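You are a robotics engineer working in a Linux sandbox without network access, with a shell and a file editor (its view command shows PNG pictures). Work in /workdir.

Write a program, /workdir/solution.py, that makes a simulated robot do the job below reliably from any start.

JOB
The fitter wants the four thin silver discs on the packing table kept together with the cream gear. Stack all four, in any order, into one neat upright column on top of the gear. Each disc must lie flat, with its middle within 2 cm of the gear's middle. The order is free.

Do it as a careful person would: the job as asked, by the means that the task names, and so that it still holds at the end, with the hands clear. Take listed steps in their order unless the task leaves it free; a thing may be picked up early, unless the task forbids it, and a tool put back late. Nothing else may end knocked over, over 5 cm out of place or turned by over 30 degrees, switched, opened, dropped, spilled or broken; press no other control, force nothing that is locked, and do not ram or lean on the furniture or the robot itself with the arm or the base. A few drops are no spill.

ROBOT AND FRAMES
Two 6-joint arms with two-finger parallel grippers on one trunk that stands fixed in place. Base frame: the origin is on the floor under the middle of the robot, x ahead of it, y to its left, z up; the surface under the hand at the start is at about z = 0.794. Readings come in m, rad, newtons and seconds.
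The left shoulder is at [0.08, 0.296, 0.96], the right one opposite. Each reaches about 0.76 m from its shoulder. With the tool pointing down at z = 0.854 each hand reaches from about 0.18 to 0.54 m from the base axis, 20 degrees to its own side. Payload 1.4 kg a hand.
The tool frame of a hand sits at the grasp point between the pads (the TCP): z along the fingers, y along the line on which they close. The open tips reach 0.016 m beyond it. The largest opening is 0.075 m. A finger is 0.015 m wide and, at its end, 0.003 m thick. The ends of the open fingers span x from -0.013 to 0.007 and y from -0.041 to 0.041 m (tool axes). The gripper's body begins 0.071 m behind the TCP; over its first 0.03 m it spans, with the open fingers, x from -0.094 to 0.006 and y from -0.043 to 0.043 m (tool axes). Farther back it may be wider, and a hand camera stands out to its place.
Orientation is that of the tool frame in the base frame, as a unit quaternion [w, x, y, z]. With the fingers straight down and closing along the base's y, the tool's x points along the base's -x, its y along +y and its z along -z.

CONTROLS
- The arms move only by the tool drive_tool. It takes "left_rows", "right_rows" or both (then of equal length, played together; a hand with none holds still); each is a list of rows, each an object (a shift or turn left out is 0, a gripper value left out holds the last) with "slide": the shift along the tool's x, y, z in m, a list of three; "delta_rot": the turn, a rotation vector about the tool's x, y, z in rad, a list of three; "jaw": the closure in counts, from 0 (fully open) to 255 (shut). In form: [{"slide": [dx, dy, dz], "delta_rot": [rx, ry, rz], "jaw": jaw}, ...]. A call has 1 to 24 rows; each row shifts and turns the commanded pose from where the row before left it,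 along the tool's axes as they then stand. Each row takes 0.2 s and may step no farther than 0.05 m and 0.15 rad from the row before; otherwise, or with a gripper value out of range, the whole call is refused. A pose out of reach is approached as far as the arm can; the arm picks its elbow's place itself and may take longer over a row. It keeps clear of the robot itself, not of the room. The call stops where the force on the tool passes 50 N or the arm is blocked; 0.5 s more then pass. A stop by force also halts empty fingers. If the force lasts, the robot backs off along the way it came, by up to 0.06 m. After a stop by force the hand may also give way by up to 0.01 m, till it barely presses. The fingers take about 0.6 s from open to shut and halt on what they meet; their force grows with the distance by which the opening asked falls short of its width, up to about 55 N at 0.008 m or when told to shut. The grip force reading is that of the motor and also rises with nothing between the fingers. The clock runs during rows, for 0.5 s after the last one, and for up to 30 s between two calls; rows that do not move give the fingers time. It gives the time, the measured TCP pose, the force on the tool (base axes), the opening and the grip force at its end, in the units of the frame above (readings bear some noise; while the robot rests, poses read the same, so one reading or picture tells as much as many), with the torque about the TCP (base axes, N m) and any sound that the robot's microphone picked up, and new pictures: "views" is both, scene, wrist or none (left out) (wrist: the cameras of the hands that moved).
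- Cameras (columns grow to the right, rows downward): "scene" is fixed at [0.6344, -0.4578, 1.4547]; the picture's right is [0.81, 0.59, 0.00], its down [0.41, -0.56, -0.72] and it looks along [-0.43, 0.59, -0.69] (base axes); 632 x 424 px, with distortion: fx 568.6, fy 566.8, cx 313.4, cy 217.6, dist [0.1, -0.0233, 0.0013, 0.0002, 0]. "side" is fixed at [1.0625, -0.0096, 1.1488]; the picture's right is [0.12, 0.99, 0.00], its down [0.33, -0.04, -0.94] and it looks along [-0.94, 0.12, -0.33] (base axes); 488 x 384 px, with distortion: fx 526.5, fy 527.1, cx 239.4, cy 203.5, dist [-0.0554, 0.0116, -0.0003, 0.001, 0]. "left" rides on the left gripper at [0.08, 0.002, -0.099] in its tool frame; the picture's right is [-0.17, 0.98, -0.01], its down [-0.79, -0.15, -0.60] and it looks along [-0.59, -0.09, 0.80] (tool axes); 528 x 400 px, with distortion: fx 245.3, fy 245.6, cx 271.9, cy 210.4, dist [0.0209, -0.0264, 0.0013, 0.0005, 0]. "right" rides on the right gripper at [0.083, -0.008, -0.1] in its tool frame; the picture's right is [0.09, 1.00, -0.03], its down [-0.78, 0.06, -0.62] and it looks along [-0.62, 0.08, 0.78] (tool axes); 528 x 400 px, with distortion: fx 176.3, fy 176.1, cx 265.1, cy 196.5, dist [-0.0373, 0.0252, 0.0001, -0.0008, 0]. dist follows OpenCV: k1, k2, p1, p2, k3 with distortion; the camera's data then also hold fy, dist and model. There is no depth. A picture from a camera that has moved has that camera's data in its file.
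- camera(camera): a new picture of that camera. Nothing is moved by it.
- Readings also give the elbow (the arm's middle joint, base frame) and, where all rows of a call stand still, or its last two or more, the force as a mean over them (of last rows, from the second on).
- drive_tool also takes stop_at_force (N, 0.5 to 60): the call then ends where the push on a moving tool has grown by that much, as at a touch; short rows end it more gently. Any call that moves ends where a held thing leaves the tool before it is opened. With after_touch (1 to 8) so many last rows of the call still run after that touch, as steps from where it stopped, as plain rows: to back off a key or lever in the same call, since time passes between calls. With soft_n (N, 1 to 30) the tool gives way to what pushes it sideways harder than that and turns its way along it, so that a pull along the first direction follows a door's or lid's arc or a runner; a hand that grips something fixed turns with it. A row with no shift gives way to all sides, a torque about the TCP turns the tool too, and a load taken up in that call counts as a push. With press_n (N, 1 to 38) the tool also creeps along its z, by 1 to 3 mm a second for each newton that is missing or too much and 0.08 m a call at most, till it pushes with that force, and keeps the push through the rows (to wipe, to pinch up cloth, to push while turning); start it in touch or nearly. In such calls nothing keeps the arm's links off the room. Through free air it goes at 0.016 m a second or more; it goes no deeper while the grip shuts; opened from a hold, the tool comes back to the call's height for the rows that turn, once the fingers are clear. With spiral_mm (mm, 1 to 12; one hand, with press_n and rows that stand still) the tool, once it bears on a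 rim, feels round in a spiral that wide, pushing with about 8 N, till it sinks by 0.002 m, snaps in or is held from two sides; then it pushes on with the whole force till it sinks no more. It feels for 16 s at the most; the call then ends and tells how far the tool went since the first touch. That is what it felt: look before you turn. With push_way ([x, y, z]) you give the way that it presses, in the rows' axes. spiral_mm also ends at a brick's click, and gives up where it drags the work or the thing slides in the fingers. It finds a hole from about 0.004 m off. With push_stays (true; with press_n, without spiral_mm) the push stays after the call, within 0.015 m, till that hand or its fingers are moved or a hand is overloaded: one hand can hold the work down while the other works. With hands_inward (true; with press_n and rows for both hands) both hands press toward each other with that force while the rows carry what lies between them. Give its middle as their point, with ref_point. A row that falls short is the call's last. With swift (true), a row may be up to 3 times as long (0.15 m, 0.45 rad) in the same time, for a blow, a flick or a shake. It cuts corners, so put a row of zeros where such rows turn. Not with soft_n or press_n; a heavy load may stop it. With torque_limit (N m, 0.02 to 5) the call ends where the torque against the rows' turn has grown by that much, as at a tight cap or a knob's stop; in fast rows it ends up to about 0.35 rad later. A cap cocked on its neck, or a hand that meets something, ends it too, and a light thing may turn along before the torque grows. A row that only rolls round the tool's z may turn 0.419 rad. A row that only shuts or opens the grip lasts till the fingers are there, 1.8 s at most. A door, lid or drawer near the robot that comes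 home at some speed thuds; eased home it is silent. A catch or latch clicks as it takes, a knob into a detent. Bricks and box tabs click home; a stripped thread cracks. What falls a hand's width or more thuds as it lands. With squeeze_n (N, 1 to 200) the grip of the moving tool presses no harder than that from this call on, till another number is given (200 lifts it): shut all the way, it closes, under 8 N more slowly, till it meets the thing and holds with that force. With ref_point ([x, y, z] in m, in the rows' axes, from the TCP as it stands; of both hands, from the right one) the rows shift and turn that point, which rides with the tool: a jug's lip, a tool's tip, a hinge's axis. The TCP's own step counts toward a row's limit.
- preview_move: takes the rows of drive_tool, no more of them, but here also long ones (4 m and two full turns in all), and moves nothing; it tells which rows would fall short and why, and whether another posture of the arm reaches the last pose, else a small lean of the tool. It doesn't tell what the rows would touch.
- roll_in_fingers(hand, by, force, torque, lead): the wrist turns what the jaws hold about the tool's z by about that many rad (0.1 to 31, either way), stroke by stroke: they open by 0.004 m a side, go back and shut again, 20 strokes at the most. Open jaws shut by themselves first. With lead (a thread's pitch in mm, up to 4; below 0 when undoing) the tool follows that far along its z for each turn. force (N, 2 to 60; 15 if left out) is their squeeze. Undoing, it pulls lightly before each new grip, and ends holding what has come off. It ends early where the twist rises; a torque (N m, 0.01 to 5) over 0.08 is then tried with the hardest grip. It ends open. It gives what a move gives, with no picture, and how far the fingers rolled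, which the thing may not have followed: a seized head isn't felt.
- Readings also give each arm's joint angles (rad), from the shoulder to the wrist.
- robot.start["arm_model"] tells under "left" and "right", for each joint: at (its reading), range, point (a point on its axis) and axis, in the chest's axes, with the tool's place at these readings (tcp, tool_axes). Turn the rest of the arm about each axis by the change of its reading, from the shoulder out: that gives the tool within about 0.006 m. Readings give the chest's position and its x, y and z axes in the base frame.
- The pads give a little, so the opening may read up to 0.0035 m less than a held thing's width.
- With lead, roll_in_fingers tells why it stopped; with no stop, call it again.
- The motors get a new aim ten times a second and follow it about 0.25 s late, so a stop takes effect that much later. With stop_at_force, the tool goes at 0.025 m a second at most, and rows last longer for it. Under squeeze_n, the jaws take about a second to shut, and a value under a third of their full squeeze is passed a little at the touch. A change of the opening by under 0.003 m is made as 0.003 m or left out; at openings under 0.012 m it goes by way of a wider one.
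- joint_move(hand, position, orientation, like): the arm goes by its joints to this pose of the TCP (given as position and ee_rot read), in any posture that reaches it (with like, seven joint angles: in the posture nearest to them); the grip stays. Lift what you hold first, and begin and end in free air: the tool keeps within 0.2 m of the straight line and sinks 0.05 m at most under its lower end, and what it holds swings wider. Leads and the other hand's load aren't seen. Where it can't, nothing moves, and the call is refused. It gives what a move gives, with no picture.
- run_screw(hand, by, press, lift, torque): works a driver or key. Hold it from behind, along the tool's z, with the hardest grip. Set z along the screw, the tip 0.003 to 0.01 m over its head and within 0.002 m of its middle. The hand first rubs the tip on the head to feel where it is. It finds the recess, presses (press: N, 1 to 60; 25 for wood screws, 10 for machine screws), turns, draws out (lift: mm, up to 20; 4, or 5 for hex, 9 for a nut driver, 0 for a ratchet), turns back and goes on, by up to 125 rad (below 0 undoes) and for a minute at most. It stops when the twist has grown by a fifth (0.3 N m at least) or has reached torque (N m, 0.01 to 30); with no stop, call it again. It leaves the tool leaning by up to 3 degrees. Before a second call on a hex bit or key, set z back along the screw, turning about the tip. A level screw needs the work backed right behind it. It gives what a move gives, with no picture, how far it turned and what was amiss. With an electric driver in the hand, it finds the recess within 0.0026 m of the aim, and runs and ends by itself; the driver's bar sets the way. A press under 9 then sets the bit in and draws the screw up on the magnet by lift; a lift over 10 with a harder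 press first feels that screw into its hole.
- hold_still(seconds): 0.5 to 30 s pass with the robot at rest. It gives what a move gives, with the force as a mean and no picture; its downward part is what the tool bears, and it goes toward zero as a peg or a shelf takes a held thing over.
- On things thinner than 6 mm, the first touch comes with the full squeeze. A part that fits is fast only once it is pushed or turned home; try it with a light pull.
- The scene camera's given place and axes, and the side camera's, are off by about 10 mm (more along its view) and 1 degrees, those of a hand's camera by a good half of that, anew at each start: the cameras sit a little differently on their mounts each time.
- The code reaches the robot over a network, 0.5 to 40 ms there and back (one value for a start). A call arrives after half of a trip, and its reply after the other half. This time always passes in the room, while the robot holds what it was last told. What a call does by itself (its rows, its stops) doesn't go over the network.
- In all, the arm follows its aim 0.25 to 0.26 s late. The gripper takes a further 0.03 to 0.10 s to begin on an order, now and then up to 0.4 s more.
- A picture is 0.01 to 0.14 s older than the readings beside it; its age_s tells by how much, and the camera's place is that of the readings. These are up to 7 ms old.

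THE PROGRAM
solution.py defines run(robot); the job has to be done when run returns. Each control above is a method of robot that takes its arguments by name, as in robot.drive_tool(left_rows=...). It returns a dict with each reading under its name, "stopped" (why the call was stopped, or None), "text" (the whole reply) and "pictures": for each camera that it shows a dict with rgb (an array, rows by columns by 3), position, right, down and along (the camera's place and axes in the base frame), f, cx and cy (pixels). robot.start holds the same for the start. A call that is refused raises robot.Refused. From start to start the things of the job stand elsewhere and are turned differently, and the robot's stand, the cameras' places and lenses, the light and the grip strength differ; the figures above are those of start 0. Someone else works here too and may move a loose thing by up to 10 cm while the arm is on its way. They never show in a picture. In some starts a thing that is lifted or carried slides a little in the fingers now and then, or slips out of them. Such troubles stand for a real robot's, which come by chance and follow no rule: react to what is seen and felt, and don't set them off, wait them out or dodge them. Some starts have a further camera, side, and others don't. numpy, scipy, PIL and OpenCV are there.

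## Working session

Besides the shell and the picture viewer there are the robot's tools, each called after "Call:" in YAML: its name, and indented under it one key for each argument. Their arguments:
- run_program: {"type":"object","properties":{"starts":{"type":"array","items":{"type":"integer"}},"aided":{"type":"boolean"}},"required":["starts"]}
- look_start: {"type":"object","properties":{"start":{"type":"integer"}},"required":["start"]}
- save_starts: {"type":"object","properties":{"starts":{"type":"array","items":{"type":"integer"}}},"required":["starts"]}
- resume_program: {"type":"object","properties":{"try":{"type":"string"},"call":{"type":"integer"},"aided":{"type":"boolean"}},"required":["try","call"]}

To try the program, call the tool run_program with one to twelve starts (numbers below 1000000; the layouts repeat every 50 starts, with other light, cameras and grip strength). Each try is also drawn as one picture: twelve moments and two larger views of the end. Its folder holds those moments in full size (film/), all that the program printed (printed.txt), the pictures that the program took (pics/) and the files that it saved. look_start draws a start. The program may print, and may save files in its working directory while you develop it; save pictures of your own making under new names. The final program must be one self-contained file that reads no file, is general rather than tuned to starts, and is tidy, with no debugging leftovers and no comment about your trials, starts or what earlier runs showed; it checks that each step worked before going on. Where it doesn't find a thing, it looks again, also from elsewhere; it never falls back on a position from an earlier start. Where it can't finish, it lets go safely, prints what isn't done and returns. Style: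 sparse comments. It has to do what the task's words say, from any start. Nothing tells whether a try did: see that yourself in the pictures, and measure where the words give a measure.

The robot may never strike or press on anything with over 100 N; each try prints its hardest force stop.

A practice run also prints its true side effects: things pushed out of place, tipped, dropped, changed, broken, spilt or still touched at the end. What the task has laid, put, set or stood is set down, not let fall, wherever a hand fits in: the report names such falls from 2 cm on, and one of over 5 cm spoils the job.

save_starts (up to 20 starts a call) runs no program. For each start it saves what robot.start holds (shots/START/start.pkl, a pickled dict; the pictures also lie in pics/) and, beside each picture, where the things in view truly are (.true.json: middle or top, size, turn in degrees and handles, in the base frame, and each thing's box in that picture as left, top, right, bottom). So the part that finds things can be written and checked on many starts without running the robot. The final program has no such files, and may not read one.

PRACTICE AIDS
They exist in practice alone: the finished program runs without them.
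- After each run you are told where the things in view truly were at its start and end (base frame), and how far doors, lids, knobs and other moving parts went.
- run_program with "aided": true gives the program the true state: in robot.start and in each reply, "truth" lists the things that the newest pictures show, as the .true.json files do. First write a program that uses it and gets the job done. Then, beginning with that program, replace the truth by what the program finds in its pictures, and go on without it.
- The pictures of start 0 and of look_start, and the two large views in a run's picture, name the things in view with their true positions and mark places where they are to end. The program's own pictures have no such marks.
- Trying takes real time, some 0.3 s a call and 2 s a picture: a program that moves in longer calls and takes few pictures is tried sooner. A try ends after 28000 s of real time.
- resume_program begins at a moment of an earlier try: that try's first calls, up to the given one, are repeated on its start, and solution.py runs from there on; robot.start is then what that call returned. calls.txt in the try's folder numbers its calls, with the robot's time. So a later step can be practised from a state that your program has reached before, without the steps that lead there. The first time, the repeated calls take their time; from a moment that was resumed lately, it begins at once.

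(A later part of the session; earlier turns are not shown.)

```bash
cd /workdir; mkdir -p dev; cat > dev/common.py <<'EOF'
import pickle, json, glob, os, numpy as np
def load(s):
    d=pickle.load(open(f'/workdir/shots/{s}/start.pkl','rb'))
    th=[]
    for f in sorted(glob.glob(f'/workdir/shots/{s}/pics/*.true.json')):
        cam=os.path.basename(f).split('_')[1].split('.')[0]
        for t in json.load(open(f))['things']:
            for u in th:
                if u['name']==t['name'] and u['centre']==t['centre']:
                    u['boxes'][cam]=t.get('box');break
            else:
                t['boxes']={cam:t.get('box')}; th.append(t)
    return d,th
EOF
cd dev; python -c "
from common import *
for s in range(40):
    d,th=load(s)
    print(s,d['left_position'],d['right_position'],{c:(p['rgb'].shape[:2],p['f']) for c,p in d['pictures'].items()}, d['pictures']['scene']['position'])
    for t in sorted(th,key=lambda t:t['name']): print('    ',t['name'],t['centre'],t['size'],t['tilt'],t['foot_top_z'],list(t['boxes']))
"
```

```text
0 [0.3183, 0.2363, 0.9727] [0.3186, -0.0936, 0.9719] {'scene': ((424, 632), 568.6), 'right': ((400, 528), 176.3), 'left': ((400, 528), 245.3), 'side': ((384, 488), 526.5)} [ 0.6344 -0.4578  1.4547]
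     nylon change gear [0.48, 0.103, 0.805] [0.059, 0.059, 0.022] 0 [0.794, 0.816] ['left', 'right', 'scene', 'side']
     tension disc [0.427, 0.218, 0.796] [0.039, 0.039, 0.005] 0 [0.794, 0.799] ['left', 'right', 'scene', 'side']
     tension disc [0.3, -0.115, 0.796] [0.039, 0.039, 0.005] 0 [0.794, 0.799] ['left', 'right', 'scene', 'side']
     tension disc [0.509, 0.218, 0.796] [0.039, 0.039, 0.005] 0 [0.794, 0.799] ['left', 'right', 'scene', 'side']
     tension disc [0.541, -0.002, 0.796] [0.039, 0.039, 0.005] 0 [0.794, 0.799] ['left', 'right', 'scene', 'side']
     wax ring [0.592, 0.118, 0.813] [0.039, 0.039, 0.016] 90 [0.794, 0.832] ['left', 'right', 'scene', 'side']
1 [0.2152, 0.5109, 0.9671] [0.2702, -0.0425, 0.97] {'scene': ((424, 632), 568.6), 'right': ((400, 528), 189.0), 'left': ((400, 528), 217.7), 'side': ((384, 488), 504.9)} [0.5761 0.8225 1.5048]
     nylon change gear [0.595, 0.136, 0.802] [0.059, 0.059, 0.022] 0 [0.791, 0.813] ['left', 'right', 'scene', 'side']
     tension disc [0.441, 0.231, 0.794] [0.039, 0.039, 0.005] 0 [0.791, 0.796] ['left', 'right', 'scene', 'side']
     tension disc [0.51, 0.059, 0.794] [0.039, 0.039, 0.005] 0 [0.791, 0.796] ['left', 'right', 'scene', 'side']
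     tension disc [0.611, 0.329, 0.794] [0.039, 0.039, 0.005] 0 [0.791, 0.796] ['left', 'right', 'scene', 'side']
     tension disc [0.696, -0.003, 0.794] [0.039, 0.039, 0.005] 0 [0.791, 0.796] ['left', 'right', 'scene', 'side']
2 [0.2898, 0.4217, 1.0145] [0.3125, -0.2405, 0.9758] {'scene': ((424, 632), 534.4), 'right': ((400, 528), 170.4), 'left': ((400, 528), 203.6), 'side': ((384, 488), 397.0)} [1.0034 0.4566 1.4714]
     nylon change gear [0.467, -0.074, 0.809] [0.059, 0.059, 0.022] 0 [0.798, 0.82] ['left', 'right', 'scene', 'side']
     tension disc [0.522, 0.163, 0.8] [0.039, 0.039, 0.005] 0 [0.798, 0.803] ['left', 'right', 'scene', 'side']
     tension disc [0.352, -0.308, 0.8] [0.039, 0.039, 0.005] 0 [0.798, 0.803] ['left', 'right', 'scene', 'side']
     tension disc [0.697, 0.042, 0.8] [0.039, 0.039, 0.005] 0 [0.798, 0.803] ['left', 'right', 'scene', 'side']
     tension disc [0.524, -0.32, 0.8] [0.039, 0.039, 0.005] 0 [0.798, 0.803] ['left', 'right', 'scene', 'side']
     wax ring [0.627, -0.102, 0.817] [0.039, 0.039, 0.016] 90 [0.798, 0.837] ['left', 'right', 'scene', 'side']
3 [0.2708, -0.0156, 0.9679] [0.1573, -0.5454, 1.0105] {'scene': ((424, 632), 556.4), 'right': ((400, 528), 155.6), 'left': ((400, 528), 161.2), 'side': ((384, 488), 403.2)} [-0.0872 -0.9723  1.6806]
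     nylon change gear [0.228, -0.847, 0.799] [0.059, 0.059, 0.022] 0 [0.788, 0.81] ['left', 'right', 'scene', 'side']
     tension disc [0.22, -0.639, 0.79] [0.039, 0.039, 0.005] 0 [0.788, 0.793] ['left', 'right', 'scene', 'side']
     tension disc [0.058, -0.795, 0.79] [0.039, 0.039, 0.005] 0 [0.788, 0.793] ['left', 'right', 'scene', 'side']
     tension disc [0.406, -0.784, 0.79] [0.039, 0.039, 0.005] 0 [0.788, 0.793] ['left', 'right', 'scene', 'side']
     tension disc [0.085, -0.901, 0.79] [0.039, 0.039, 0.005] 0 [0.788, 0.793] ['left', 'right', 'scene', 'side']
     wax ring [0.215, -0.928, 0.807] [0.038, 0.038, 0.016] 90 [0.788, 0.825] ['left', 'right', 'scene', 'side']
4 [0.3488, 0.1853, 0.967] [0.3149, -0.1055, 0.9665] {'scene': ((424, 632), 505.9), 'right': ((400, 528), 221.3), 'left': ((400, 528), 187.0), 'side': ((384, 488), 506.0)} [ 1.0595 -0.1209  1.3926]
     nylon change gear [0.494, 0.028, 0.799] [0.059, 0.059, 0.022] 0 [0.788, 0.81] ['left', 'right', 'scene', 'side']
     tension disc [0.483, 0.241, 0.791] [0.039, 0.039, 0.005] 0 [0.788, 0.793] ['left', 'right', 'scene', 'side']
     tension disc [0.391, -0.194, 0.791] [0.039, 0.039, 0.005] 0 [0.788, 0.793] ['left', 'right', 'scene', 'side']
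     tension disc [0.561, 0.163, 0.791] [0.039, 0.039, 0.005] 0 [0.788, 0.793] ['left', 'right', 'scene', 'side']
     tension disc [0.661, -0.129, 0.791] [0.039, 0.039, 0.005] 0 [0.788, 0.793] ['left', 'right', 'scene', 'side']
     wax ring [0.648, 0.067, 0.796] [0.042, 0.042, 0.017] 0 [0.788, 0.805] ['left', 'right', 'scene', 'side']
5 [0.271, -0.0245, 0.9644] [0.1868, -0.6233, 0.9631] {'scene': ((424, 632), 500.6), 'right': ((400, 528), 182.1), 'left': ((400, 528), 221.8), 'side': ((384, 488), 379.4)} [-0.0782 -1.1864  1.9881]
     nylon change gear [0.254, -0.711, 0.795] [0.059, 0.059, 0.022] 0 [0.784, 0.806] ['left', 'right', 'scene', 'side']
     tension disc [0.351, -0.644, 0.787] [0.039, 0.039, 0.005] 0 [0.784, 0.789] ['left', 'right', 'scene', 'side']
     tension disc [0.139, -0.566, 0.787] [0.039, 0.039, 0.005] 0 [0.784, 0.789] ['left', 'right', 'scene', 'side']
     tension disc [0.299, -0.835, 0.787] [0.039, 0.039, 0.005] 0 [0.784, 0.789] ['left', 'right', 'scene', 'side']
     tension disc [0.031, -0.896, 0.787] [0.039, 0.039, 0.005] 0 [0.784, 0.789] ['left', 'right', 'scene', 'side']
     wax ring [0.243, -0.87, 0.792] [0.042, 0.042, 0.015] 0 [0.784, 0.799] ['left', 'right', 'scene', 'side']
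6 [0.3042, 0.3935, 0.9664] [0.2883, -0.2684, 0.9691] {'scene': ((424, 632), 562.9), 'right': ((400, 528), 183.8), 'left': ((400, 528), 191.9), 'side': ((384, 488), 506.0)} [0.4684 0.5577 1.6719]
     nylon change gear [0.409, -0.222, 0.802] [0.059, 0.059, 0.022] 0 [0.791, 0.813] ['left', 'right', 'scene', 'side']
     tension disc [0.405, 0.098, 0.794] [0.039, 0.039, 0.005] 0 [0.791, 0.796] ['left', 'right', 'scene', 'side']
     tension disc [0.479, -0.336, 0.794] [0.039, 0.039, 0.005] 0 [0.791, 0.796] ['left', 'right', 'scene', 'side']
     tension disc [0.505, 0.024, 0.794] [0.039, 0.039, 0.005] 0 [0.791, 0.796] ['left', 'right', 'scene', 'side']
     tension disc [0.593, -0.35, 0.794] [0.039, 0.039, 0.005] 0 [0.791, 0.796] ['left', 'right', 'scene', 'side']
     wax ring [0.614, -0.16, 0.812] [0.041, 0.041, 0.016] 90 [0.791, 0.832] ['left', 'right', 'scene', 'side']
7 [0.2765, 0.4493, 0.9686] [0.305, -0.1333, 0.9704] {'scene': ((424, 632), 580.0), 'right': ((400, 528), 218.1), 'left': ((400, 528), 182.7), 'side': ((384, 488), 504.1)} [1.2789 0.468  1.6087]
     nylon change gear [0.488, -0.084, 0.803] [0.059, 0.059, 0.022] 0 [0.792, 0.814] ['left', 'right', 'scene', 'side']
     tension disc [0.532, 0.192, 0.794] [0.039, 0.039, 0.005] 0 [0.792, 0.797] ['left', 'right', 'scene', 'side']
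     tension disc [0.335, -0.133, 0.794] [0.039, 0.039, 0.005] 0 [0.792, 0.797] ['left', 'right', 'scene', 'side']
     tension disc [0.527, 0.114, 0.794] [0.039, 0.039, 0.005] 0 [0.792, 0.797] ['left', 'right', 'scene', 'side']
     tension disc [0.485, -0.273, 0.794] [0.039, 0.039, 0.005] 0 [0.792, 0.797] ['left', 'right', 'scene', 'side']
     wax ring [0.644, -0.029, 0.8] [0.037, 0.037, 0.016] 0 [0.792, 0.808] ['left', 'right', 'scene', 'side']
8 [0.269, -0.0388, 0.9686] [0.2589, -0.3978, 0.9655] {'scene': ((424, 632), 521.1), 'right': ((400, 528), 242.6), 'left': ((400, 528), 151.9), 'side': ((384, 488), 516.2)} [ 1.0506 -0.3109  1.459 ]
     nylon change gear [0.54, -0.471, 0.799] [0.059, 0.059, 0.022] 0 [0.788, 0.81] ['left', 'right', 'scene', 'side']
     tension disc [0.5, -0.283, 0.79] [0.039, 0.039, 0.005] 0 [0.788, 0.793] ['left', 'right', 'scene', 'side']
     tension disc [0.486, -0.613, 0.79] [0.039, 0.039, 0.005] 0 [0.788, 0.793] ['left', 'right', 'scene', 'side']
     tension disc [0.744, -0.422, 0.79] [0.039, 0.039, 0.005] 0 [0.788, 0.793] ['left', 'right', 'scene', 'side']
     tension disc [0.645, -0.478, 0.79] [0.039, 0.039, 0.005] 0 [0.788, 0.793] ['left', 'right', 'scene', 'side']
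9 [0.0855, 0.6413, 0.9666] [0.2685, 0.0457, 0.9652] {'scene': ((424, 632), 526.0), 'right': ((400, 528), 210.5), 'left': ((400, 528), 213.1), 'side': ((384, 488), 516.2)} [0.6065 1.0841 1.5085]
     nylon change gear [0.325, 0.657, 0.798] [0.059, 0.059, 0.022] 0 [0.787, 0.809] ['left', 'right', 'scene', 'side']
     tension disc [0.217, 0.816, 0.789] [0.039, 0.039, 0.005] 0 [0.787, 0.792] ['left', 'right', 'scene', 'side']
     tension disc [0.466, 0.739, 0.789] [0.039, 0.039, 0.005] 0 [0.787, 0.792] ['left', 'right', 'scene', 'side']
     tension disc [0.092, 0.904, 0.789] [0.039, 0.039, 0.005] 0 [0.787, 0.792] ['left', 'right', 'scene', 'side']
     tension disc [0.4, 0.757, 0.789] [0.039, 0.039, 0.005] 0 [0.787, 0.792] ['left', 'right', 'scene', 'side']
     wax ring [0.29, 0.929, 0.796] [0.04, 0.04, 0.017] 0 [0.787, 0.804] ['left', 'right', 'scene', 'side']
10 [0.2707, -0.0199, 0.969] [0.3204, -0.411, 0.9669] {'scene': ((424, 632), 507.9), 'right': ((400, 528), 161.6), 'left': ((400, 528), 175.1), 'side': ((384, 488), 501.0)} [ 1.0303 -0.0869  1.3112]
     nylon change gear [0.524, -0.19, 0.8] [0.059, 0.059, 0.022] 0 [0.789, 0.811] ['left', 'right', 'scene', 'side']
     tension disc [0.521, -0.107, 0.792] [0.039, 0.039, 0.005] 0 [0.789, 0.794] ['left', 'right', 'scene', 'side']
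     tension disc [0.392, -0.423, 0.792] [0.039, 0.039, 0.005] 0 [0.789, 0.794] ['left', 'right', 'scene', 'side']
     tension disc [0.629, -0.122, 0.792] [0.039, 0.039, 0.005] 0 [0.789, 0.794] ['left', 'right', 'scene', 'side']
     tension disc [0.544, -0.346, 0.792] [0.039, 0.039, 0.005] 0 [0.789, 0.794] ['left', 'right', 'scene', 'side']
     wax ring [0.593, -0.265, 0.797] [0.037, 0.037, 0.016] 0 [0.789, 0.806] ['left', 'right', 'scene', 'side']
11 [0.3546, 0.3296, 0.9698] [0.2695, -0.046, 0.9688] {'scene': ((424, 632), 558.9), 'right': ((400, 528), 169.1), 'left': ((400, 528), 178.2), 'side': ((384, 488), 499.2)} [ 0.8523 -0.2124  1.5115]
     nylon change gear [0.543, 0.259, 0.802] [0.059, 0.059, 0.022] 0 [0.791, 0.813] ['left', 'right', 'scene', 'side']
     tension disc [0.356, 0.194, 0.793] [0.039, 0.039, 0.005] 0 [0.791, 0.796] ['left', 'right', 'scene', 'side']
     tension disc [0.445, -0.091, 0.793] [0.039, 0.039, 0.005] 0 [0.791, 0.796] ['left', 'right', 'scene', 'side']
     tension disc [0.641, 0.259, 0.793] [0.039, 0.039, 0.005] 0 [0.791, 0.796] ['left', 'right', 'scene', 'side']
     tension disc [0.589, 0.08, 0.793] [0.039, 0.039, 0.005] 0 [0.791, 0.796] ['left', 'right', 'scene', 'side']
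     wax ring [0.65, 0.123, 0.799] [0.037, 0.037, 0.016] 0 [0.791, 0.807] ['left', 'right', 'scene', 'side']
12 [0.2542, 0.1038, 1.0237] [0.2992, -0.1471, 0.9701] {'scene': ((424, 632), 524.6), 'right': ((400, 528), 175.9), 'left': ((400, 528), 197.5), 'side': ((384, 488), 506.0)} [ 0.9266 -0.0982  1.4667]
     nylon change gear [0.476, -0.079, 0.803] [0.059, 0.059, 0.022] 0 [0.792, 0.814] ['left', 'right', 'scene', 'side']
     tension disc [0.302, 0.142, 0.794] [0.039, 0.039, 0.005] 0 [0.792, 0.797] ['left', 'right', 'scene', 'side']
     tension disc [0.389, -0.098, 0.794] [0.039, 0.039, 0.005] 0 [0.792, 0.797] ['left', 'right', 'scene', 'side']
     tension disc [0.504, 0.024, 0.794] [0.039, 0.039, 0.005] 0 [0.792, 0.797] ['left', 'right', 'scene', 'side']
     tension disc [0.579, -0.144, 0.794] [0.039, 0.039, 0.005] 0 [0.792, 0.797] ['left', 'right', 'scene', 'side']
     wax ring [0.625, -0.038, 0.812] [0.04, 0.04, 0.016] 90 [0.792, 0.832] ['left', 'right', 'scene', 'side']
13 [0.3527, 0.2398, 0.9774] [0.2661, -0.0736, 1.0157] {'scene': ((424, 632), 482.8), 'right': ((400, 528), 208.4), 'left': ((400, 528), 198.8), 'side': ((384, 488), 489.9)} [ 0.7922 -0.1478  1.5407]
     nylon change gear [0.469, 0.102, 0.81] [0.059, 0.059, 0.022] 0 [0.799, 0.821] ['left', 'right', 'scene', 'side']
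     tension disc [0.401, 0.23, 0.801] [0.039, 0.039, 0.005] 0 [0.799, 0.804] ['left', 'right', 'scene', 'side']
     tension disc [0.267, -0.007, 0.801] [0.039, 0.039, 0.005] 0 [0.799, 0.804] ['left', 'right', 'scene', 'side']
     tension disc [0.381, 0.137, 0.801] [0.039, 0.039, 0.005] 0 [0.799, 0.804] ['left', 'right', 'scene', 'side']
     tension disc [0.547, -0.078, 0.801] [0.039, 0.039, 0.005] 0 [0.799, 0.804] ['left', 'right', 'scene', 'side']
     wax ring [0.591, 0.094, 0.806] [0.038, 0.038, 0.015] 0 [0.799, 0.814] ['left', 'right', 'scene', 'side']
14 [0.223, 0.3535, 1.0249] [0.2687, 0.035, 0.9655] {'scene': ((424, 632), 528.2), 'right': ((400, 528), 183.5), 'left': ((400, 528), 221.0), 'side': ((384, 488), 516.2)} [-0.181   0.7397  1.51  ]
     nylon change gear [0.343, 0.584, 0.797] [0.059, 0.059, 0.022] 0 [0.786, 0.808] ['left', 'right', 'scene', 'side']
     tension disc [0.255, 0.622, 0.788] [0.039, 0.039, 0.005] 0 [0.786, 0.791] ['left', 'right', 'scene', 'side']
     tension disc [0.643, 0.397, 0.788] [0.039, 0.039, 0.005] 0 [0.786, 0.791] ['left', 'right', 'scene', 'side']
     tension disc [0.36, 0.763, 0.788] [0.039, 0.039, 0.005] 0 [0.786, 0.791] ['left', 'right', 'scene', 'side']
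     tension disc [0.602, 0.509, 0.788] [0.039, 0.039, 0.005] 0 [0.786, 0.791] ['left', 'right', 'scene', 'side']
15 [0.2621, 0.4674, 0.9722] [0.309, -0.1223, 0.9739] {'scene': ((424, 632), 574.3), 'right': ((400, 528), 223.6), 'left': ((400, 528), 167.6), 'side': ((384, 488), 511.1)} [0.9047 0.8735 1.7127]
     nylon change gear [0.561, 0.117, 0.806] [0.059, 0.059, 0.022] 0 [0.795, 0.817] ['left', 'right', 'scene', 'side']
     tension disc [0.416, 0.187, 0.797] [0.039, 0.039, 0.005] 0 [0.795, 0.8] ['left', 'right', 'scene', 'side']
     tension disc [0.439, -0.232, 0.797] [0.039, 0.039, 0.005] 0 [0.795, 0.8] ['left', 'right', 'scene', 'side']
     tension disc [0.484, 0.121, 0.797] [0.039, 0.039, 0.005] 0 [0.795, 0.8] ['left', 'right', 'scene', 'side']
     tension disc [0.465, -0.158, 0.797] [0.039, 0.039, 0.005] 0 [0.795, 0.8] ['left', 'right', 'scene', 'side']
     wax ring [0.657, 0.039, 0.803] [0.039, 0.039, 0.017] 0 [0.795, 0.812] ['left', 'right', 'scene', 'side']
16 [0.3404, 0.2006, 0.9737] [0.3149, -0.1129, 0.9739] {'scene': ((424, 632), 591.7), 'right': ((400, 528), 166.0), 'left': ((400, 528), 177.5), 'side': ((384, 488), 494.5)} [0.9373 0.086  1.5163]
     nylon change gear [0.524, 0.018, 0.807] [0.059, 0.059, 0.022] 0 [0.795, 0.818] ['left', 'right', 'scene', 'side']
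     tension disc [0.36, 0.154, 0.798] [0.039, 0.039, 0.005] 0 [0.795, 0.8] ['left', 'right', 'scene', 'side']
     tension disc [0.38, -0.041, 0.798] [0.039, 0.039, 0.005] 0 [0.795, 0.8] ['left', 'right', 'scene', 'side']
     tension disc [0.518, 0.14, 0.798] [0.039, 0.039, 0.005] 0 [0.795, 0.8] ['left', 'right', 'scene', 'side']
     tension disc [0.608, -0.18, 0.798] [0.039, 0.039, 0.005] 0 [0.795, 0.8] ['left', 'right', 'scene', 'side']
     wax ring [0.61, 0.056, 0.803] [0.039, 0.039, 0.015] 0 [0.795, 0.811] ['left', 'right', 'scene', 'side']
17 [0.2513, 0.4773, 0.9744] [0.2516, -0.1034, 1.0241] {'scene': ((424, 632), 498.8), 'right': ((400, 528), 229.9), 'left': ((400, 528), 183.8), 'side': ((384, 488), 440.7)} [0.8637 0.0761 1.6223]
     nylon change gear [0.462, 0.001, 0.809] [0.059, 0.059, 0.022] 0 [0.798, 0.82] ['left', 'right', 'scene', 'side']
     tension disc [0.409, 0.157, 0.801] [0.039, 0.039, 0.005] 0 [0.798, 0.803] ['left', 'right', 'scene', 'side']
< truncated lines 120-156 >
... 0.005] 0 [0.784, 0.789] ['left', 'right', 'scene', 'side']
     tension disc [0.458, -0.59, 0.786] [0.039, 0.039, 0.005] 0 [0.784, 0.789] ['left', 'right', 'scene', 'side']
     wax ring [0.602, -0.612, 0.792] [0.04, 0.04, 0.015] 0 [0.784, 0.799] ['left', 'right', 'scene', 'side']
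23 [0.2605, 0.4676, 0.9947] [0.2973, -0.1489, 1.0101] {'scene': ((424, 632), 562.9), 'right': ((400, 528), 195.2), 'left': ((400, 528), 181.3), 'side': ((384, 488), 491.0)} [1.0744 0.1052 1.4172]
     nylon change gear [0.416, -0.02, 0.805] [0.059, 0.059, 0.022] 0 [0.794, 0.816] ['left', 'right', 'scene', 'side']
     tension disc [0.451, 0.191, 0.796] [0.039, 0.039, 0.005] 0 [0.794, 0.799] ['left', 'right', 'scene', 'side']
     tension disc [0.392, -0.148, 0.796] [0.039, 0.039, 0.005] 0 [0.794, 0.799] ['left', 'right', 'scene', 'side']
     tension disc [0.549, 0.144, 0.796] [0.039, 0.039, 0.005] 0 [0.794, 0.799] ['left', 'right', 'scene', 'side']
     tension disc [0.585, -0.127, 0.796] [0.039, 0.039, 0.005] 0 [0.794, 0.799] ['left', 'right', 'scene', 'side']
     wax ring [0.577, 0.011, 0.802] [0.038, 0.038, 0.016] 180 [0.794, 0.81] ['left', 'right', 'scene', 'side']
24 [0.302, 0.2569, 1.029] [0.2669, -0.0544, 0.979] {'scene': ((424, 632), 540.7), 'right': ((400, 528), 176.2), 'left': ((400, 528), 173.4), 'side': ((384, 488), 502.0)} [0.8374 0.3608 1.4448]
     nylon change gear [0.466, 0.174, 0.811] [0.059, 0.059, 0.022] 0 [0.8, 0.822] ['left', 'right', 'scene', 'side']
     tension disc [0.35, 0.216, 0.802] [0.039, 0.039, 0.005] 0 [0.8, 0.805] ['left', 'right', 'scene', 'side']
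     tension disc [0.486, 0.083, 0.802] [0.039, 0.039, 0.005] 0 [0.8, 0.805] ['left', 'right', 'scene', 'side']
     tension disc [0.525, 0.256, 0.802] [0.039, 0.039, 0.005] 0 [0.8, 0.805] ['left', 'right', 'scene', 'side']
     tension disc [0.55, -0.051, 0.802] [0.039, 0.039, 0.005] 0 [0.8, 0.805] ['left', 'right', 'scene', 'side']
     wax ring [0.607, 0.171, 0.808] [0.042, 0.042, 0.016] 0 [0.8, 0.816] ['left', 'right', 'scene', 'side']
25 [0.248, 0.111, 1.0254] [0.3094, -0.1231, 0.9764] {'scene': ((424, 632), 431.9), 'right': ((400, 528), 167.7), 'left': ((400, 528), 230.8), 'side': ((384, 488), 506.0)} [ 0.7764 -0.2502  1.6219]
     nylon change gear [0.352, 0.021, 0.805] [0.059, 0.059, 0.022] 0 [0.794, 0.816] ['left', 'right', 'scene', 'side']
     tension disc [0.327, 0.105, 0.797] [0.039, 0.039, 0.005] 0 [0.794, 0.799] ['left', 'right', 'scene', 'side']
     tension disc [0.351, -0.098, 0.797] [0.039, 0.039, 0.005] 0 [0.794, 0.799] ['left', 'right', 'scene', 'side']
     tension disc [0.51, 0.248, 0.797] [0.039, 0.039, 0.005] 0 [0.794, 0.799] ['left', 'right', 'scene', 'side']
     tension disc [0.619, -0.19, 0.797] [0.039, 0.039, 0.005] 0 [0.794, 0.799] ['left', 'right', 'scene', 'side']
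     wax ring [0.616, 0.006, 0.802] [0.04, 0.04, 0.015] 0 [0.794, 0.809] ['left', 'right', 'scene', 'side']
26 [0.0853, 0.6477, 0.9646] [0.2677, 0.0423, 0.9636] {'scene': ((424, 632), 562.9), 'right': ((400, 528), 190.2), 'left': ((400, 528), 215.7), 'side': ((384, 488), 437.2)} [ 0.702  -0.0605  1.4596]
     nylon change gear [0.356, 0.693, 0.796] [0.059, 0.059, 0.022] 0 [0.785, 0.807] ['left', 'right', 'scene', 'side']
     tension disc [0.175, 0.745, 0.788] [0.039, 0.039, 0.005] 0 [0.785, 0.79] ['left', 'right', 'scene', 'side']
     tension disc [0.399, 0.535, 0.788] [0.039, 0.039, 0.005] 0 [0.785, 0.79] ['left', 'right', 'scene', 'side']
     tension disc [0.229, 0.814, 0.788] [0.039, 0.039, 0.005] 0 [0.785, 0.79] ['left', 'right', 'scene', 'side']
     tension disc [0.552, 0.609, 0.788] [0.039, 0.039, 0.005] 0 [0.785, 0.79] ['left', 'right', 'scene', 'side']
     wax ring [0.471, 0.739, 0.793] [0.038, 0.038, 0.016] 0 [0.785, 0.801] ['left', 'right', 'scene', 'side']
27 [0.297, 0.1536, 0.9698] [0.3003, -0.1446, 0.993] {'scene': ((424, 632), 472.9), 'right': ((400, 528), 172.8), 'left': ((400, 528), 214.7), 'side': ((384, 488), 511.1)} [ 0.7867 -0.3276  1.589 ]
     nylon change gear [0.462, -0.053, 0.802] [0.059, 0.059, 0.022] 0 [0.791, 0.813] ['left', 'right', 'scene', 'side']
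     tension disc [0.356, 0.086, 0.794] [0.039, 0.039, 0.005] 0 [0.791, 0.796] ['left', 'right', 'scene', 'side']
     tension disc [0.526, -0.223, 0.794] [0.039, 0.039, 0.005] 0 [0.791, 0.796] ['left', 'right', 'scene', 'side']
     tension disc [0.627, 0.251, 0.794] [0.039, 0.039, 0.005] 0 [0.791, 0.796] ['left', 'right', 'scene', 'side']
     tension disc [0.581, -0.025, 0.794] [0.039, 0.039, 0.005] 0 [0.791, 0.796] ['left', 'right', 'scene', 'side']
     wax ring [0.646, 0.04, 0.8] [0.041, 0.041, 0.017] 0 [0.791, 0.808] ['left', 'right', 'scene', 'side']
28 [0.2735, 0.0013, 0.9635] [0.1572, -0.5415, 1.0008] {'scene': ((424, 632), 568.6), 'right': ((400, 528), 196.1), 'left': ((400, 528), 192.3), 'side': ((384, 488), 389.5)} [-0.453  -0.9046  1.4938]
     nylon change gear [0.185, -0.738, 0.795] [0.059, 0.059, 0.022] 0 [0.784, 0.806] ['left', 'right', 'scene', 'side']
     tension disc [0.187, -0.612, 0.787] [0.039, 0.039, 0.005] 0 [0.784, 0.789] ['left', 'right', 'scene', 'side']
     tension disc [0.056, -0.532, 0.787] [0.039, 0.039, 0.005] 0 [0.784, 0.789] ['left', 'right', 'scene', 'side']
     tension disc [0.342, -0.836, 0.787] [0.039, 0.039, 0.005] 0 [0.784, 0.789] ['left', 'right', 'scene', 'side']
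     tension disc [0.079, -0.907, 0.787] [0.039, 0.039, 0.005] 0 [0.784, 0.789] ['left', 'right', 'scene', 'side']
     wax ring [0.157, -0.841, 0.792] [0.038, 0.038, 0.016] 0 [0.784, 0.8] ['left', 'right', 'scene', 'side']
29 [0.2936, 0.1575, 1.0307] [0.3153, -0.1117, 0.9666] {'scene': ((424, 632), 434.5), 'right': ((400, 528), 184.0), 'left': ((400, 528), 176.2), 'side': ((384, 488), 496.0)} [ 0.7665 -0.3159  1.5233]
     nylon change gear [0.433, 0.0, 0.799] [0.059, 0.059, 0.022] 0 [0.788, 0.81] ['left', 'right', 'scene', 'side']
     tension disc [0.383, 0.258, 0.79] [0.039, 0.039, 0.005] 0 [0.788, 0.793] ['left', 'right', 'scene', 'side']
     tension disc [0.343, -0.155, 0.79] [0.039, 0.039, 0.005] 0 [0.788, 0.793] ['left', 'right', 'scene', 'side']
     tension disc [0.452, 0.173, 0.79] [0.039, 0.039, 0.005] 0 [0.788, 0.793] ['left', 'right', 'scene', 'side']
     tension disc [0.534, -0.179, 0.79] [0.039, 0.039, 0.005] 0 [0.788, 0.793] ['left', 'right', 'scene', 'side']
     wax ring [0.501, 0.05, 0.796] [0.041, 0.041, 0.015] 0 [0.788, 0.803] ['left', 'right', 'scene', 'side']
30 [0.3071, 0.3851, 0.9675] [0.2971, -0.261, 1.0183] {'scene': ((424, 632), 580.0), 'right': ((400, 528), 213.0), 'left': ((400, 528), 174.7), 'side': ((384, 488), 511.1)} [ 0.9938 -0.0251  1.4957]
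     nylon change gear [0.3, -0.154, 0.802] [0.059, 0.059, 0.022] 0 [0.791, 0.813] ['left', 'right', 'scene', 'side']
     tension disc [0.477, 0.026, 0.794] [0.039, 0.039, 0.005] 0 [0.791, 0.796] ['left', 'right', 'scene', 'side']
     tension disc [0.446, -0.263, 0.794] [0.039, 0.039, 0.005] 0 [0.791, 0.796] ['left', 'right', 'scene', 'side']
     tension disc [0.521, -0.042, 0.794] [0.039, 0.039, 0.005] 0 [0.791, 0.796] ['left', 'right', 'scene', 'side']
     tension disc [0.428, -0.363, 0.794] [0.039, 0.039, 0.005] 0 [0.791, 0.796] ['left', 'right', 'scene', 'side']
     wax ring [0.583, -0.155, 0.799] [0.038, 0.038, 0.016] 0 [0.791, 0.807] ['left', 'right', 'scene', 'side']
31 [0.3153, 0.3467, 0.9588] [0.2737, -0.3986, 0.9596] {'scene': ((424, 632), 444.0), 'right': ((400, 528), 189.3), 'left': ((400, 528), 186.1), 'side': ((384, 488), 349.7)} [ 0.6973 -0.7835  1.6233]
     nylon change gear [0.475, -0.315, 0.793] [0.059, 0.059, 0.022] 0 [0.782, 0.804] ['left', 'right', 'scene', 'side']
     tension disc [0.647, -0.118, 0.784] [0.039, 0.039, 0.005] 0 [0.782, 0.787] ['left', 'right', 'scene', 'side']
     tension disc [0.433, -0.481, 0.784] [0.039, 0.039, 0.005] 0 [0.782, 0.787] ['left', 'right', 'scene', 'side']
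     tension disc [0.643, -0.278, 0.784] [0.039, 0.039, 0.005] 0 [0.782, 0.787] ['left', 'right', 'scene', 'side']
     tension disc [0.65, -0.548, 0.784] [0.039, 0.039, 0.005] 0 [0.782, 0.787] ['left', 'right', 'scene', 'side']
32 [0.2709, -0.0267, 0.9639] [0.1576, -0.5367, 1.0228] {'scene': ((424, 632), 574.3), 'right': ((400, 528), 218.8), 'left': ((400, 528), 228.4), 'side': ((384, 488), 466.2)} [-0.2247 -0.8199  1.5168]
     nylon change gear [0.308, -0.681, 0.794] [0.059, 0.059, 0.022] 0 [0.783, 0.805] ['left', 'right', 'scene', 'side']
     tension disc [0.351, -0.549, 0.785] [0.039, 0.039, 0.005] 0 [0.783, 0.788] ['left', 'right', 'scene', 'side']
     tension disc [0.195, -0.678, 0.785] [0.039, 0.039, 0.005] 0 [0.783, 0.788] ['left', 'right', 'scene', 'side']
     tension disc [0.538, -0.653, 0.785] [0.039, 0.039, 0.005] 0 [0.783, 0.788] ['left', 'right', 'scene', 'side']
     tension disc [0.246, -0.736, 0.785] [0.039, 0.039, 0.005] 0 [0.783, 0.788] ['left', 'right', 'scene', 'side']
     wax ring [0.473, -0.72, 0.791] [0.038, 0.038, 0.016] 0 [0.783, 0.799] ['left', 'right', 'scene', 'side']
33 [0.2672, 0.0562, 0.9977] [0.3103, -0.2434, 1.0029] {'scene': ((424, 632), 541.2), 'right': ((400, 528), 175.4), 'left': ((400, 528), 199.2), 'side': ((384, 488), 511.1)} [0.4993 0.3245 1.5493]
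     nylon change gear [0.392, 0.059, 0.809] [0.059, 0.059, 0.022] 0 [0.798, 0.82] ['left', 'right', 'scene', 'side']
     tension disc [0.279, 0.077, 0.8] [0.039, 0.039, 0.005] 0 [0.798, 0.803] ['left', 'right', 'scene', 'side']
     tension disc [0.312, -0.311, 0.8] [0.039, 0.039, 0.005] 0 [0.798, 0.803] ['left', 'right', 'scene', 'side']
     tension disc [0.451, -0.025, 0.8] [0.039, 0.039, 0.005] 0 [0.798, 0.803] ['left', 'right', 'scene', 'side']
     tension disc [0.309, -0.16, 0.8] [0.039, 0.039, 0.005] 0 [0.798, 0.803] ['left', 'right', 'scene', 'side']
     wax ring [0.517, -0.051, 0.819] [0.042, 0.042, 0.017] 90 [0.798, 0.84] ['left', 'right', 'scene', 'side']
34 [0.2512, 0.4801, 0.9583] [0.2634, -0.0649, 0.9944] {'scene': ((424, 632), 574.3), 'right': ((400, 528), 169.9), 'left': ((400, 528), 181.3), 'side': ((384, 488), 501.0)} [0.9675 0.1841 1.4123]
     nylon change gear [0.316, 0.025, 0.792] [0.059, 0.059, 0.022] 0 [0.781, 0.803] ['left', 'right', 'scene', 'side']
     tension disc [0.475, 0.222, 0.783] [0.039, 0.039, 0.005] 0 [0.781, 0.786] ['left', 'right', 'scene', 'side']
     tension disc [0.405, -0.185, 0.783] [0.039, 0.039, 0.005] 0 [0.781, 0.786] ['left', 'right', 'scene', 'side']
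     tension disc [0.465, 0.113, 0.783] [0.039, 0.039, 0.005] 0 [0.781, 0.786] ['left', 'right', 'scene', 'side']
     tension disc [0.421, -0.029, 0.783] [0.039, 0.039, 0.005] 0 [0.781, 0.786] ['left', 'right', 'scene', 'side']
     wax ring [0.589, 0.0, 0.788] [0.038, 0.038, 0.015] 0 [0.781, 0.796] ['left', 'right', 'scene', 'side']
35 [0.2945, 0.1562, 1.0238] [0.3209, -0.0874, 0.9682] {'scene': ((424, 632), 459.5), 'right': ((400, 528), 174.2), 'left': ((400, 528), 203.0), 'side': ((384, 488), 444.9)} [0.966  0.3663 1.4542]
     nylon change gear [0.58, 0.02, 0.8] [0.059, 0.059, 0.022] 0 [0.789, 0.811] ['left', 'right', 'scene', 'side']
     tension disc [0.435, 0.15, 0.792] [0.039, 0.039, 0.005] 0 [0.789, 0.794] ['left', 'right', 'scene', 'side']
     tension disc [0.346, -0.043, 0.792] [0.039, 0.039, 0.005] 0 [0.789, 0.794] ['left', 'right', 'scene', 'side']
     tension disc [0.605, 0.284, 0.792] [0.039, 0.039, 0.005] 0 [0.789, 0.794] ['left', 'right', 'scene', 'side']
     tension disc [0.605, -0.169, 0.792] [0.039, 0.039, 0.005] 0 [0.789, 0.794] ['left', 'right', 'scene', 'side']
     wax ring [0.646, 0.049, 0.797] [0.042, 0.042, 0.016] 0 [0.789, 0.805] ['left', 'right', 'scene', 'side']
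36 [0.0842, 0.5526, 0.9938] [0.2685, 0.0464, 0.9659] {'scene': ((424, 632), 537.0), 'right': ((400, 528), 192.8), 'left': ((400, 528), 191.1), 'side': ((384, 488), 494.7)} [ 0.6    -0.195   1.4165]
     nylon change gear [0.34, 0.547, 0.798] [0.059, 0.059, 0.022] 0 [0.787, 0.809] ['left', 'right', 'scene', 'side']
     tension disc [0.169, 0.676, 0.79] [0.039, 0.039, 0.005] 0 [0.787, 0.792] ['left', 'right', 'scene', 'side']
     tension disc [0.451, 0.462, 0.79] [0.039, 0.039, 0.005] 0 [0.787, 0.792] ['left', 'right', 'scene', 'side']
     tension disc [0.281, 0.634, 0.79] [0.039, 0.039, 0.005] 0 [0.787, 0.792] ['left', 'right', 'scene', 'side']
     tension disc [0.63, 0.593, 0.79] [0.039, 0.039, 0.005] 0 [0.787, 0.792] ['left', 'right', 'scene', 'side']
37 [0.2629, 0.4616, 0.9701] [0.3047, -0.1358, 0.9977] {'scene': ((424, 632), 486.1), 'right': ((400, 528), 214.9), 'left': ((400, 528), 185.9), 'side': ((384, 488), 501.0)} [ 0.421  -0.6349  1.3501]
     nylon change gear [0.482, -0.051, 0.805] [0.059, 0.059, 0.022] 0 [0.794, 0.816] ['left', 'right', 'scene', 'side']
     tension disc [0.421, 0.243, 0.796] [0.039, 0.039, 0.005] 0 [0.794, 0.799] ['left', 'right', 'scene', 'side']
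     tension disc [0.426, -0.234, 0.796] [0.039, 0.039, 0.005] 0 [0.794, 0.799] ['left', 'right', 'scene', 'side']
     tension disc [0.58, 0.193, 0.796] [0.039, 0.039, 0.005] 0 [0.794, 0.799] ['left', 'right', 'scene', 'side']
     tension disc [0.522, -0.166, 0.796] [0.039, 0.039, 0.005] 0 [0.794, 0.799] ['left', 'right', 'scene', 'side']
38 [0.2667, 0.4618, 1.0006] [0.3089, -0.1233, 0.9688] {'scene': ((424, 632), 551.6), 'right': ((400, 528), 214.7), 'left': ((400, 528), 179.9), 'side': ((384, 488), 490.7)} [1.0448 0.3209 1.4841]
     nylon change gear [0.387, -0.03, 0.801] [0.059, 0.059, 0.022] 0 [0.79, 0.812] ['left', 'right', 'scene', 'side']
     tension disc [0.414, 0.145, 0.793] [0.039, 0.039, 0.005] 0 [0.79, 0.795] ['left', 'right', 'scene', 'side']
     tension disc [0.411, -0.169, 0.793] [0.039, 0.039, 0.005] 0 [0.79, 0.795] ['left', 'right', 'scene', 'side']
     tension disc [0.636, 0.198, 0.793] [0.039, 0.039, 0.005] 0 [0.79, 0.795] ['left', 'right', 'scene', 'side']
     tension disc [0.59, -0.178, 0.793] [0.039, 0.039, 0.005] 0 [0.79, 0.795] ['left', 'right', 'scene', 'side']
     wax ring [0.626, -0.056, 0.799] [0.04, 0.04, 0.017] 0 [0.79, 0.807] ['left', 'right', 'scene', 'side']
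39 [0.2733, 0.0231, 0.9779] [0.294, -0.2605, 1.0332] {'scene': ((424, 632), 485.8), 'right': ((400, 528), 227.3), 'left': ((400, 528), 196.6), 'side': ((384, 488), 516.2)} [ 0.8195 -0.3473  1.4237]
     nylon change gear [0.286, -0.124, 0.81] [0.059, 0.059, 0.022] 0 [0.799, 0.821] ['left', 'right', 'scene', 'side']
     tension disc [0.306, 0.006, 0.801] [0.039, 0.039, 0.005] 0 [0.799, 0.804] ['left', 'right', 'scene', 'side']
     tension disc [0.267, -0.207, 0.801] [0.039, 0.039, 0.005] 0 [0.799, 0.804] ['left', 'right', 'scene', 'side']
     tension disc [0.396, 0.024, 0.801] [0.039, 0.039, 0.005] 0 [0.799, 0.804] ['left', 'right', 'scene', 'side']
     tension disc [0.426, -0.318, 0.801] [0.039, 0.039, 0.005] 0 [0.799, 0.804] ['left', 'right', 'scene', 'side']
     wax ring [0.474, -0.069, 0.807] [0.04, 0.04, 0.017] 0 [0.799, 0.815] ['left', 'right', 'scene', 'side']
```

```bash
cd /workdir/dev; python -c "
from common import *
import cv2
for k in range(2):
  ims=[]
  for s in range(k*12,k*12+12):
    d,th=load(s)
    im=cv2.resize(d['pictures']['scene']['rgb'],(600,400))[:,:,::-1].copy()
    cv2.putText(im,str(s),(5,25),0,1,(0,255,0),2)
    ims.append(im)
  cv2.imwrite(f'm{k}.png',np.vstack([np.hstack(ims[i*3:i*3+3]) for i in range(4)]))
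"
```

```text
(no output)
```

View /workdir/dev/m0.png

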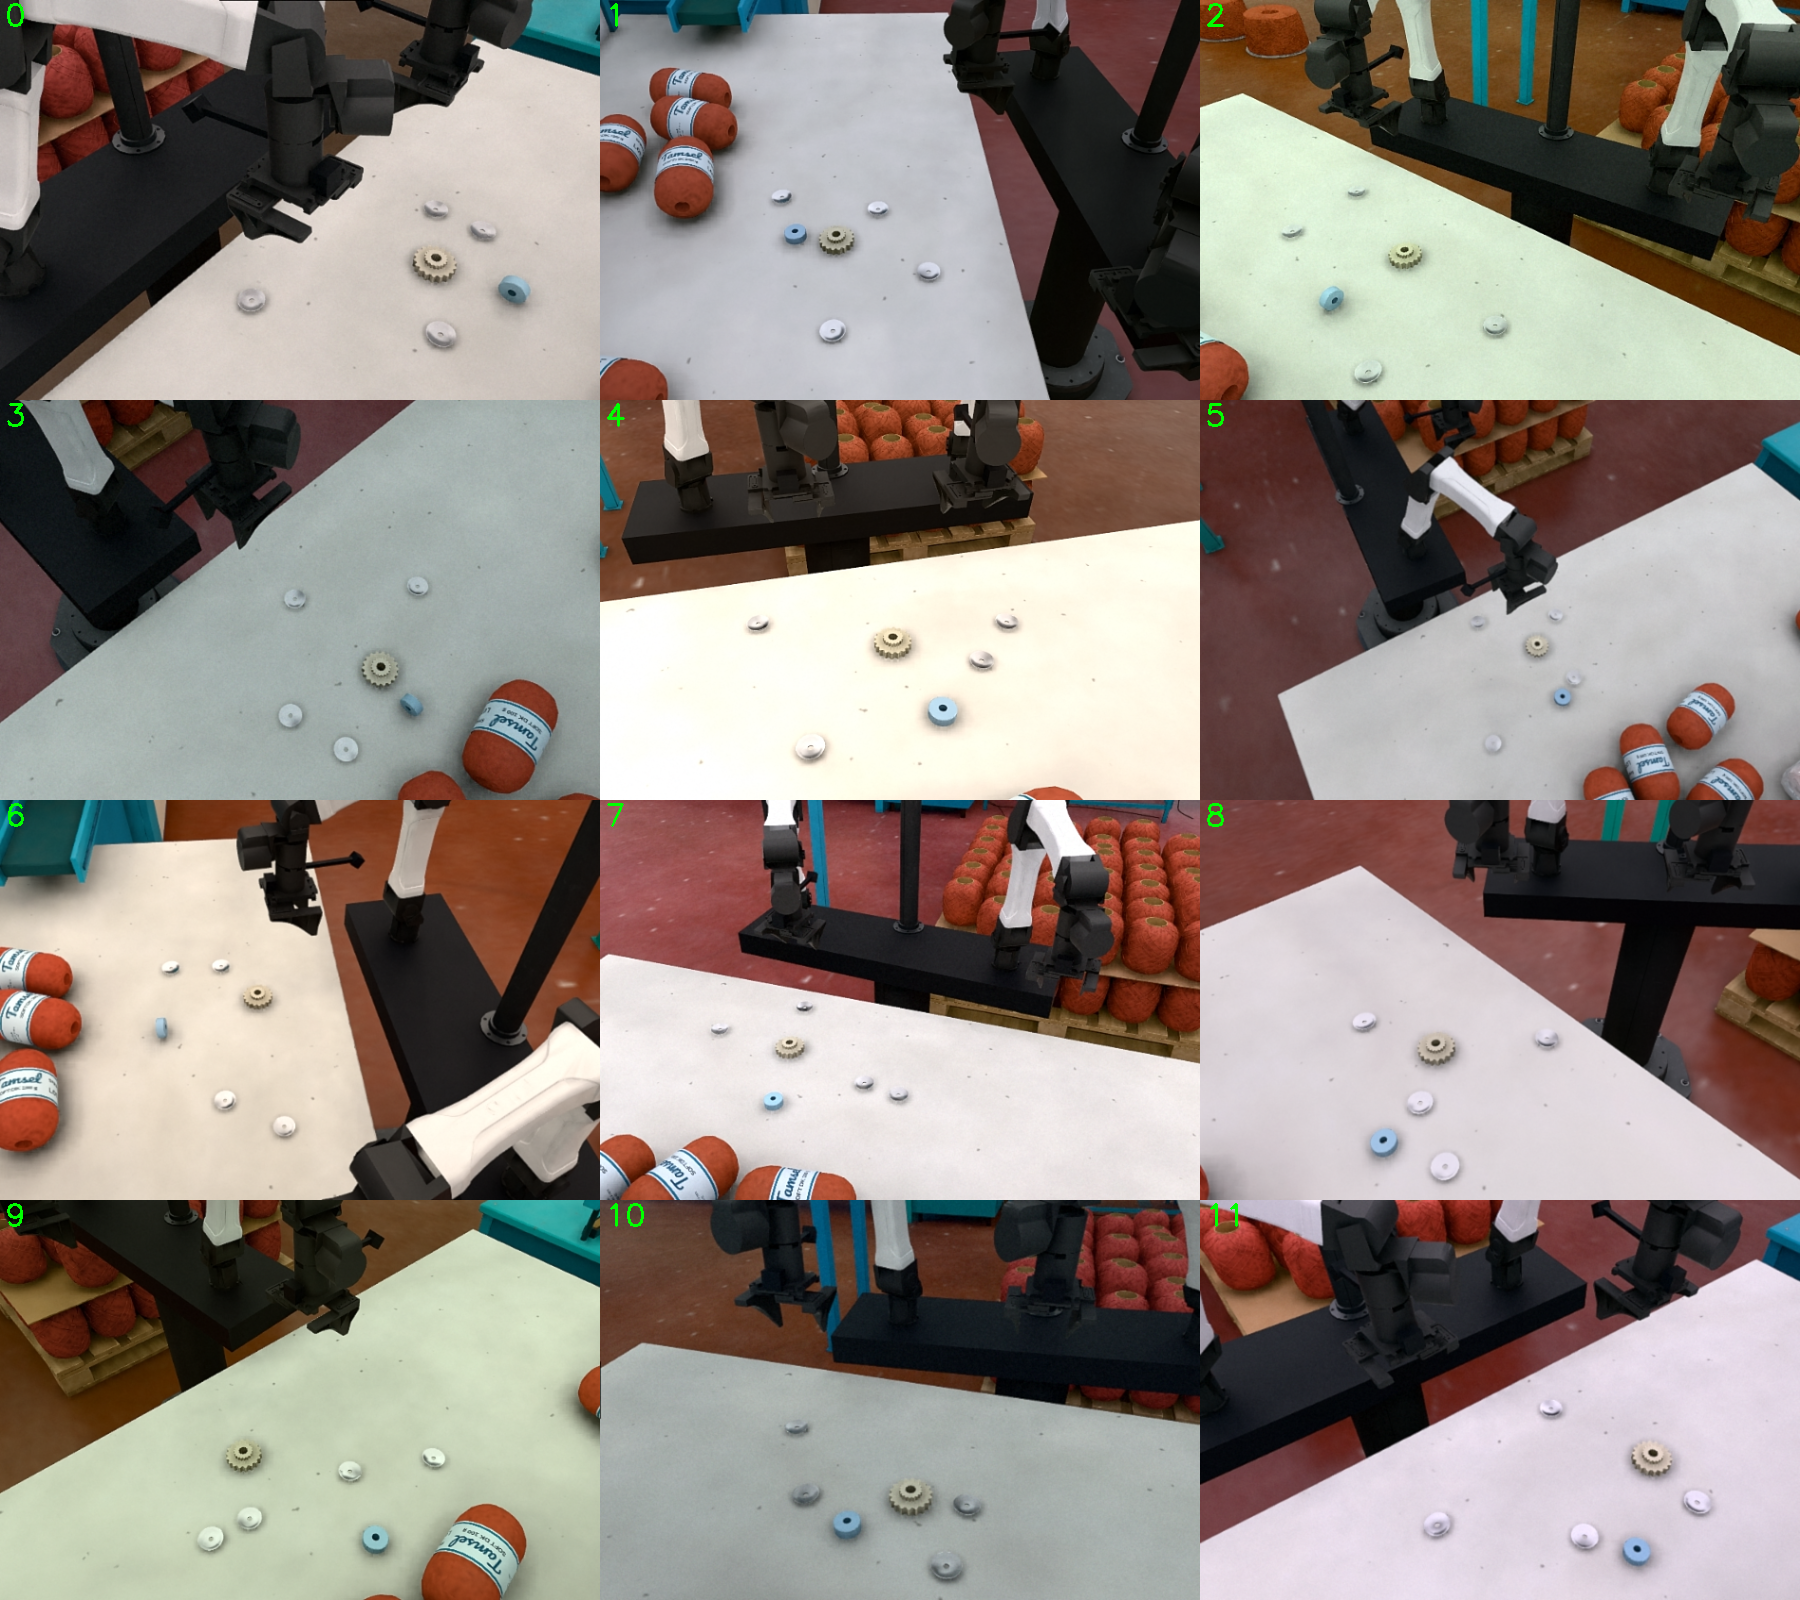

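```bash
cd /workdir/dev; python -c "
from common import *
import cv2
rows=[]
for s,cam in [(0,'side'),(0,'scene'),(0,'right'),(4,'side'),(8,'scene'),(10,'side'),(5,'scene')]:
    d,th=load(s)
    r=[]
    for t in sorted(th,key=lambda t:t['name'])[:5]:
        b=t['boxes'].get(cam)
        if not b: r.append(np.zeros((200,200,3),np.uint8));continue
        c=((b[0]+b[2])/2,(b[1]+b[3])/2)
        im=cv2.getRectSubPix(d['pictures'][cam]['rgb'],(64,64),c)
        r.append(cv2.resize(im,(200,200),interpolation=cv2.INTER_CUBIC)[:,:,::-1])
    rows.append(np.hstack(r))
cv2.imwrite('z.png',np.vstack(rows))
print([s for s in range(40) if 'side' not in load(s)[0]['pictures']])
import collections
print(collections.Counter((t['name'],t['tilt'],tuple(t['size']) if 'wax' not in t['name'] else 0) for s in range(40) for t in load(s)[1]))
"
```

```text
[]
Counter({('tension disc', 0, (0.039, 0.039, 0.005)): 160, ('nylon change gear', 0, (0.059, 0.059, 0.022)): 40, ('wax ring', 0, 0): 24, ('wax ring', 90, 0): 9, ('wax ring', 180, 0): 1})
```

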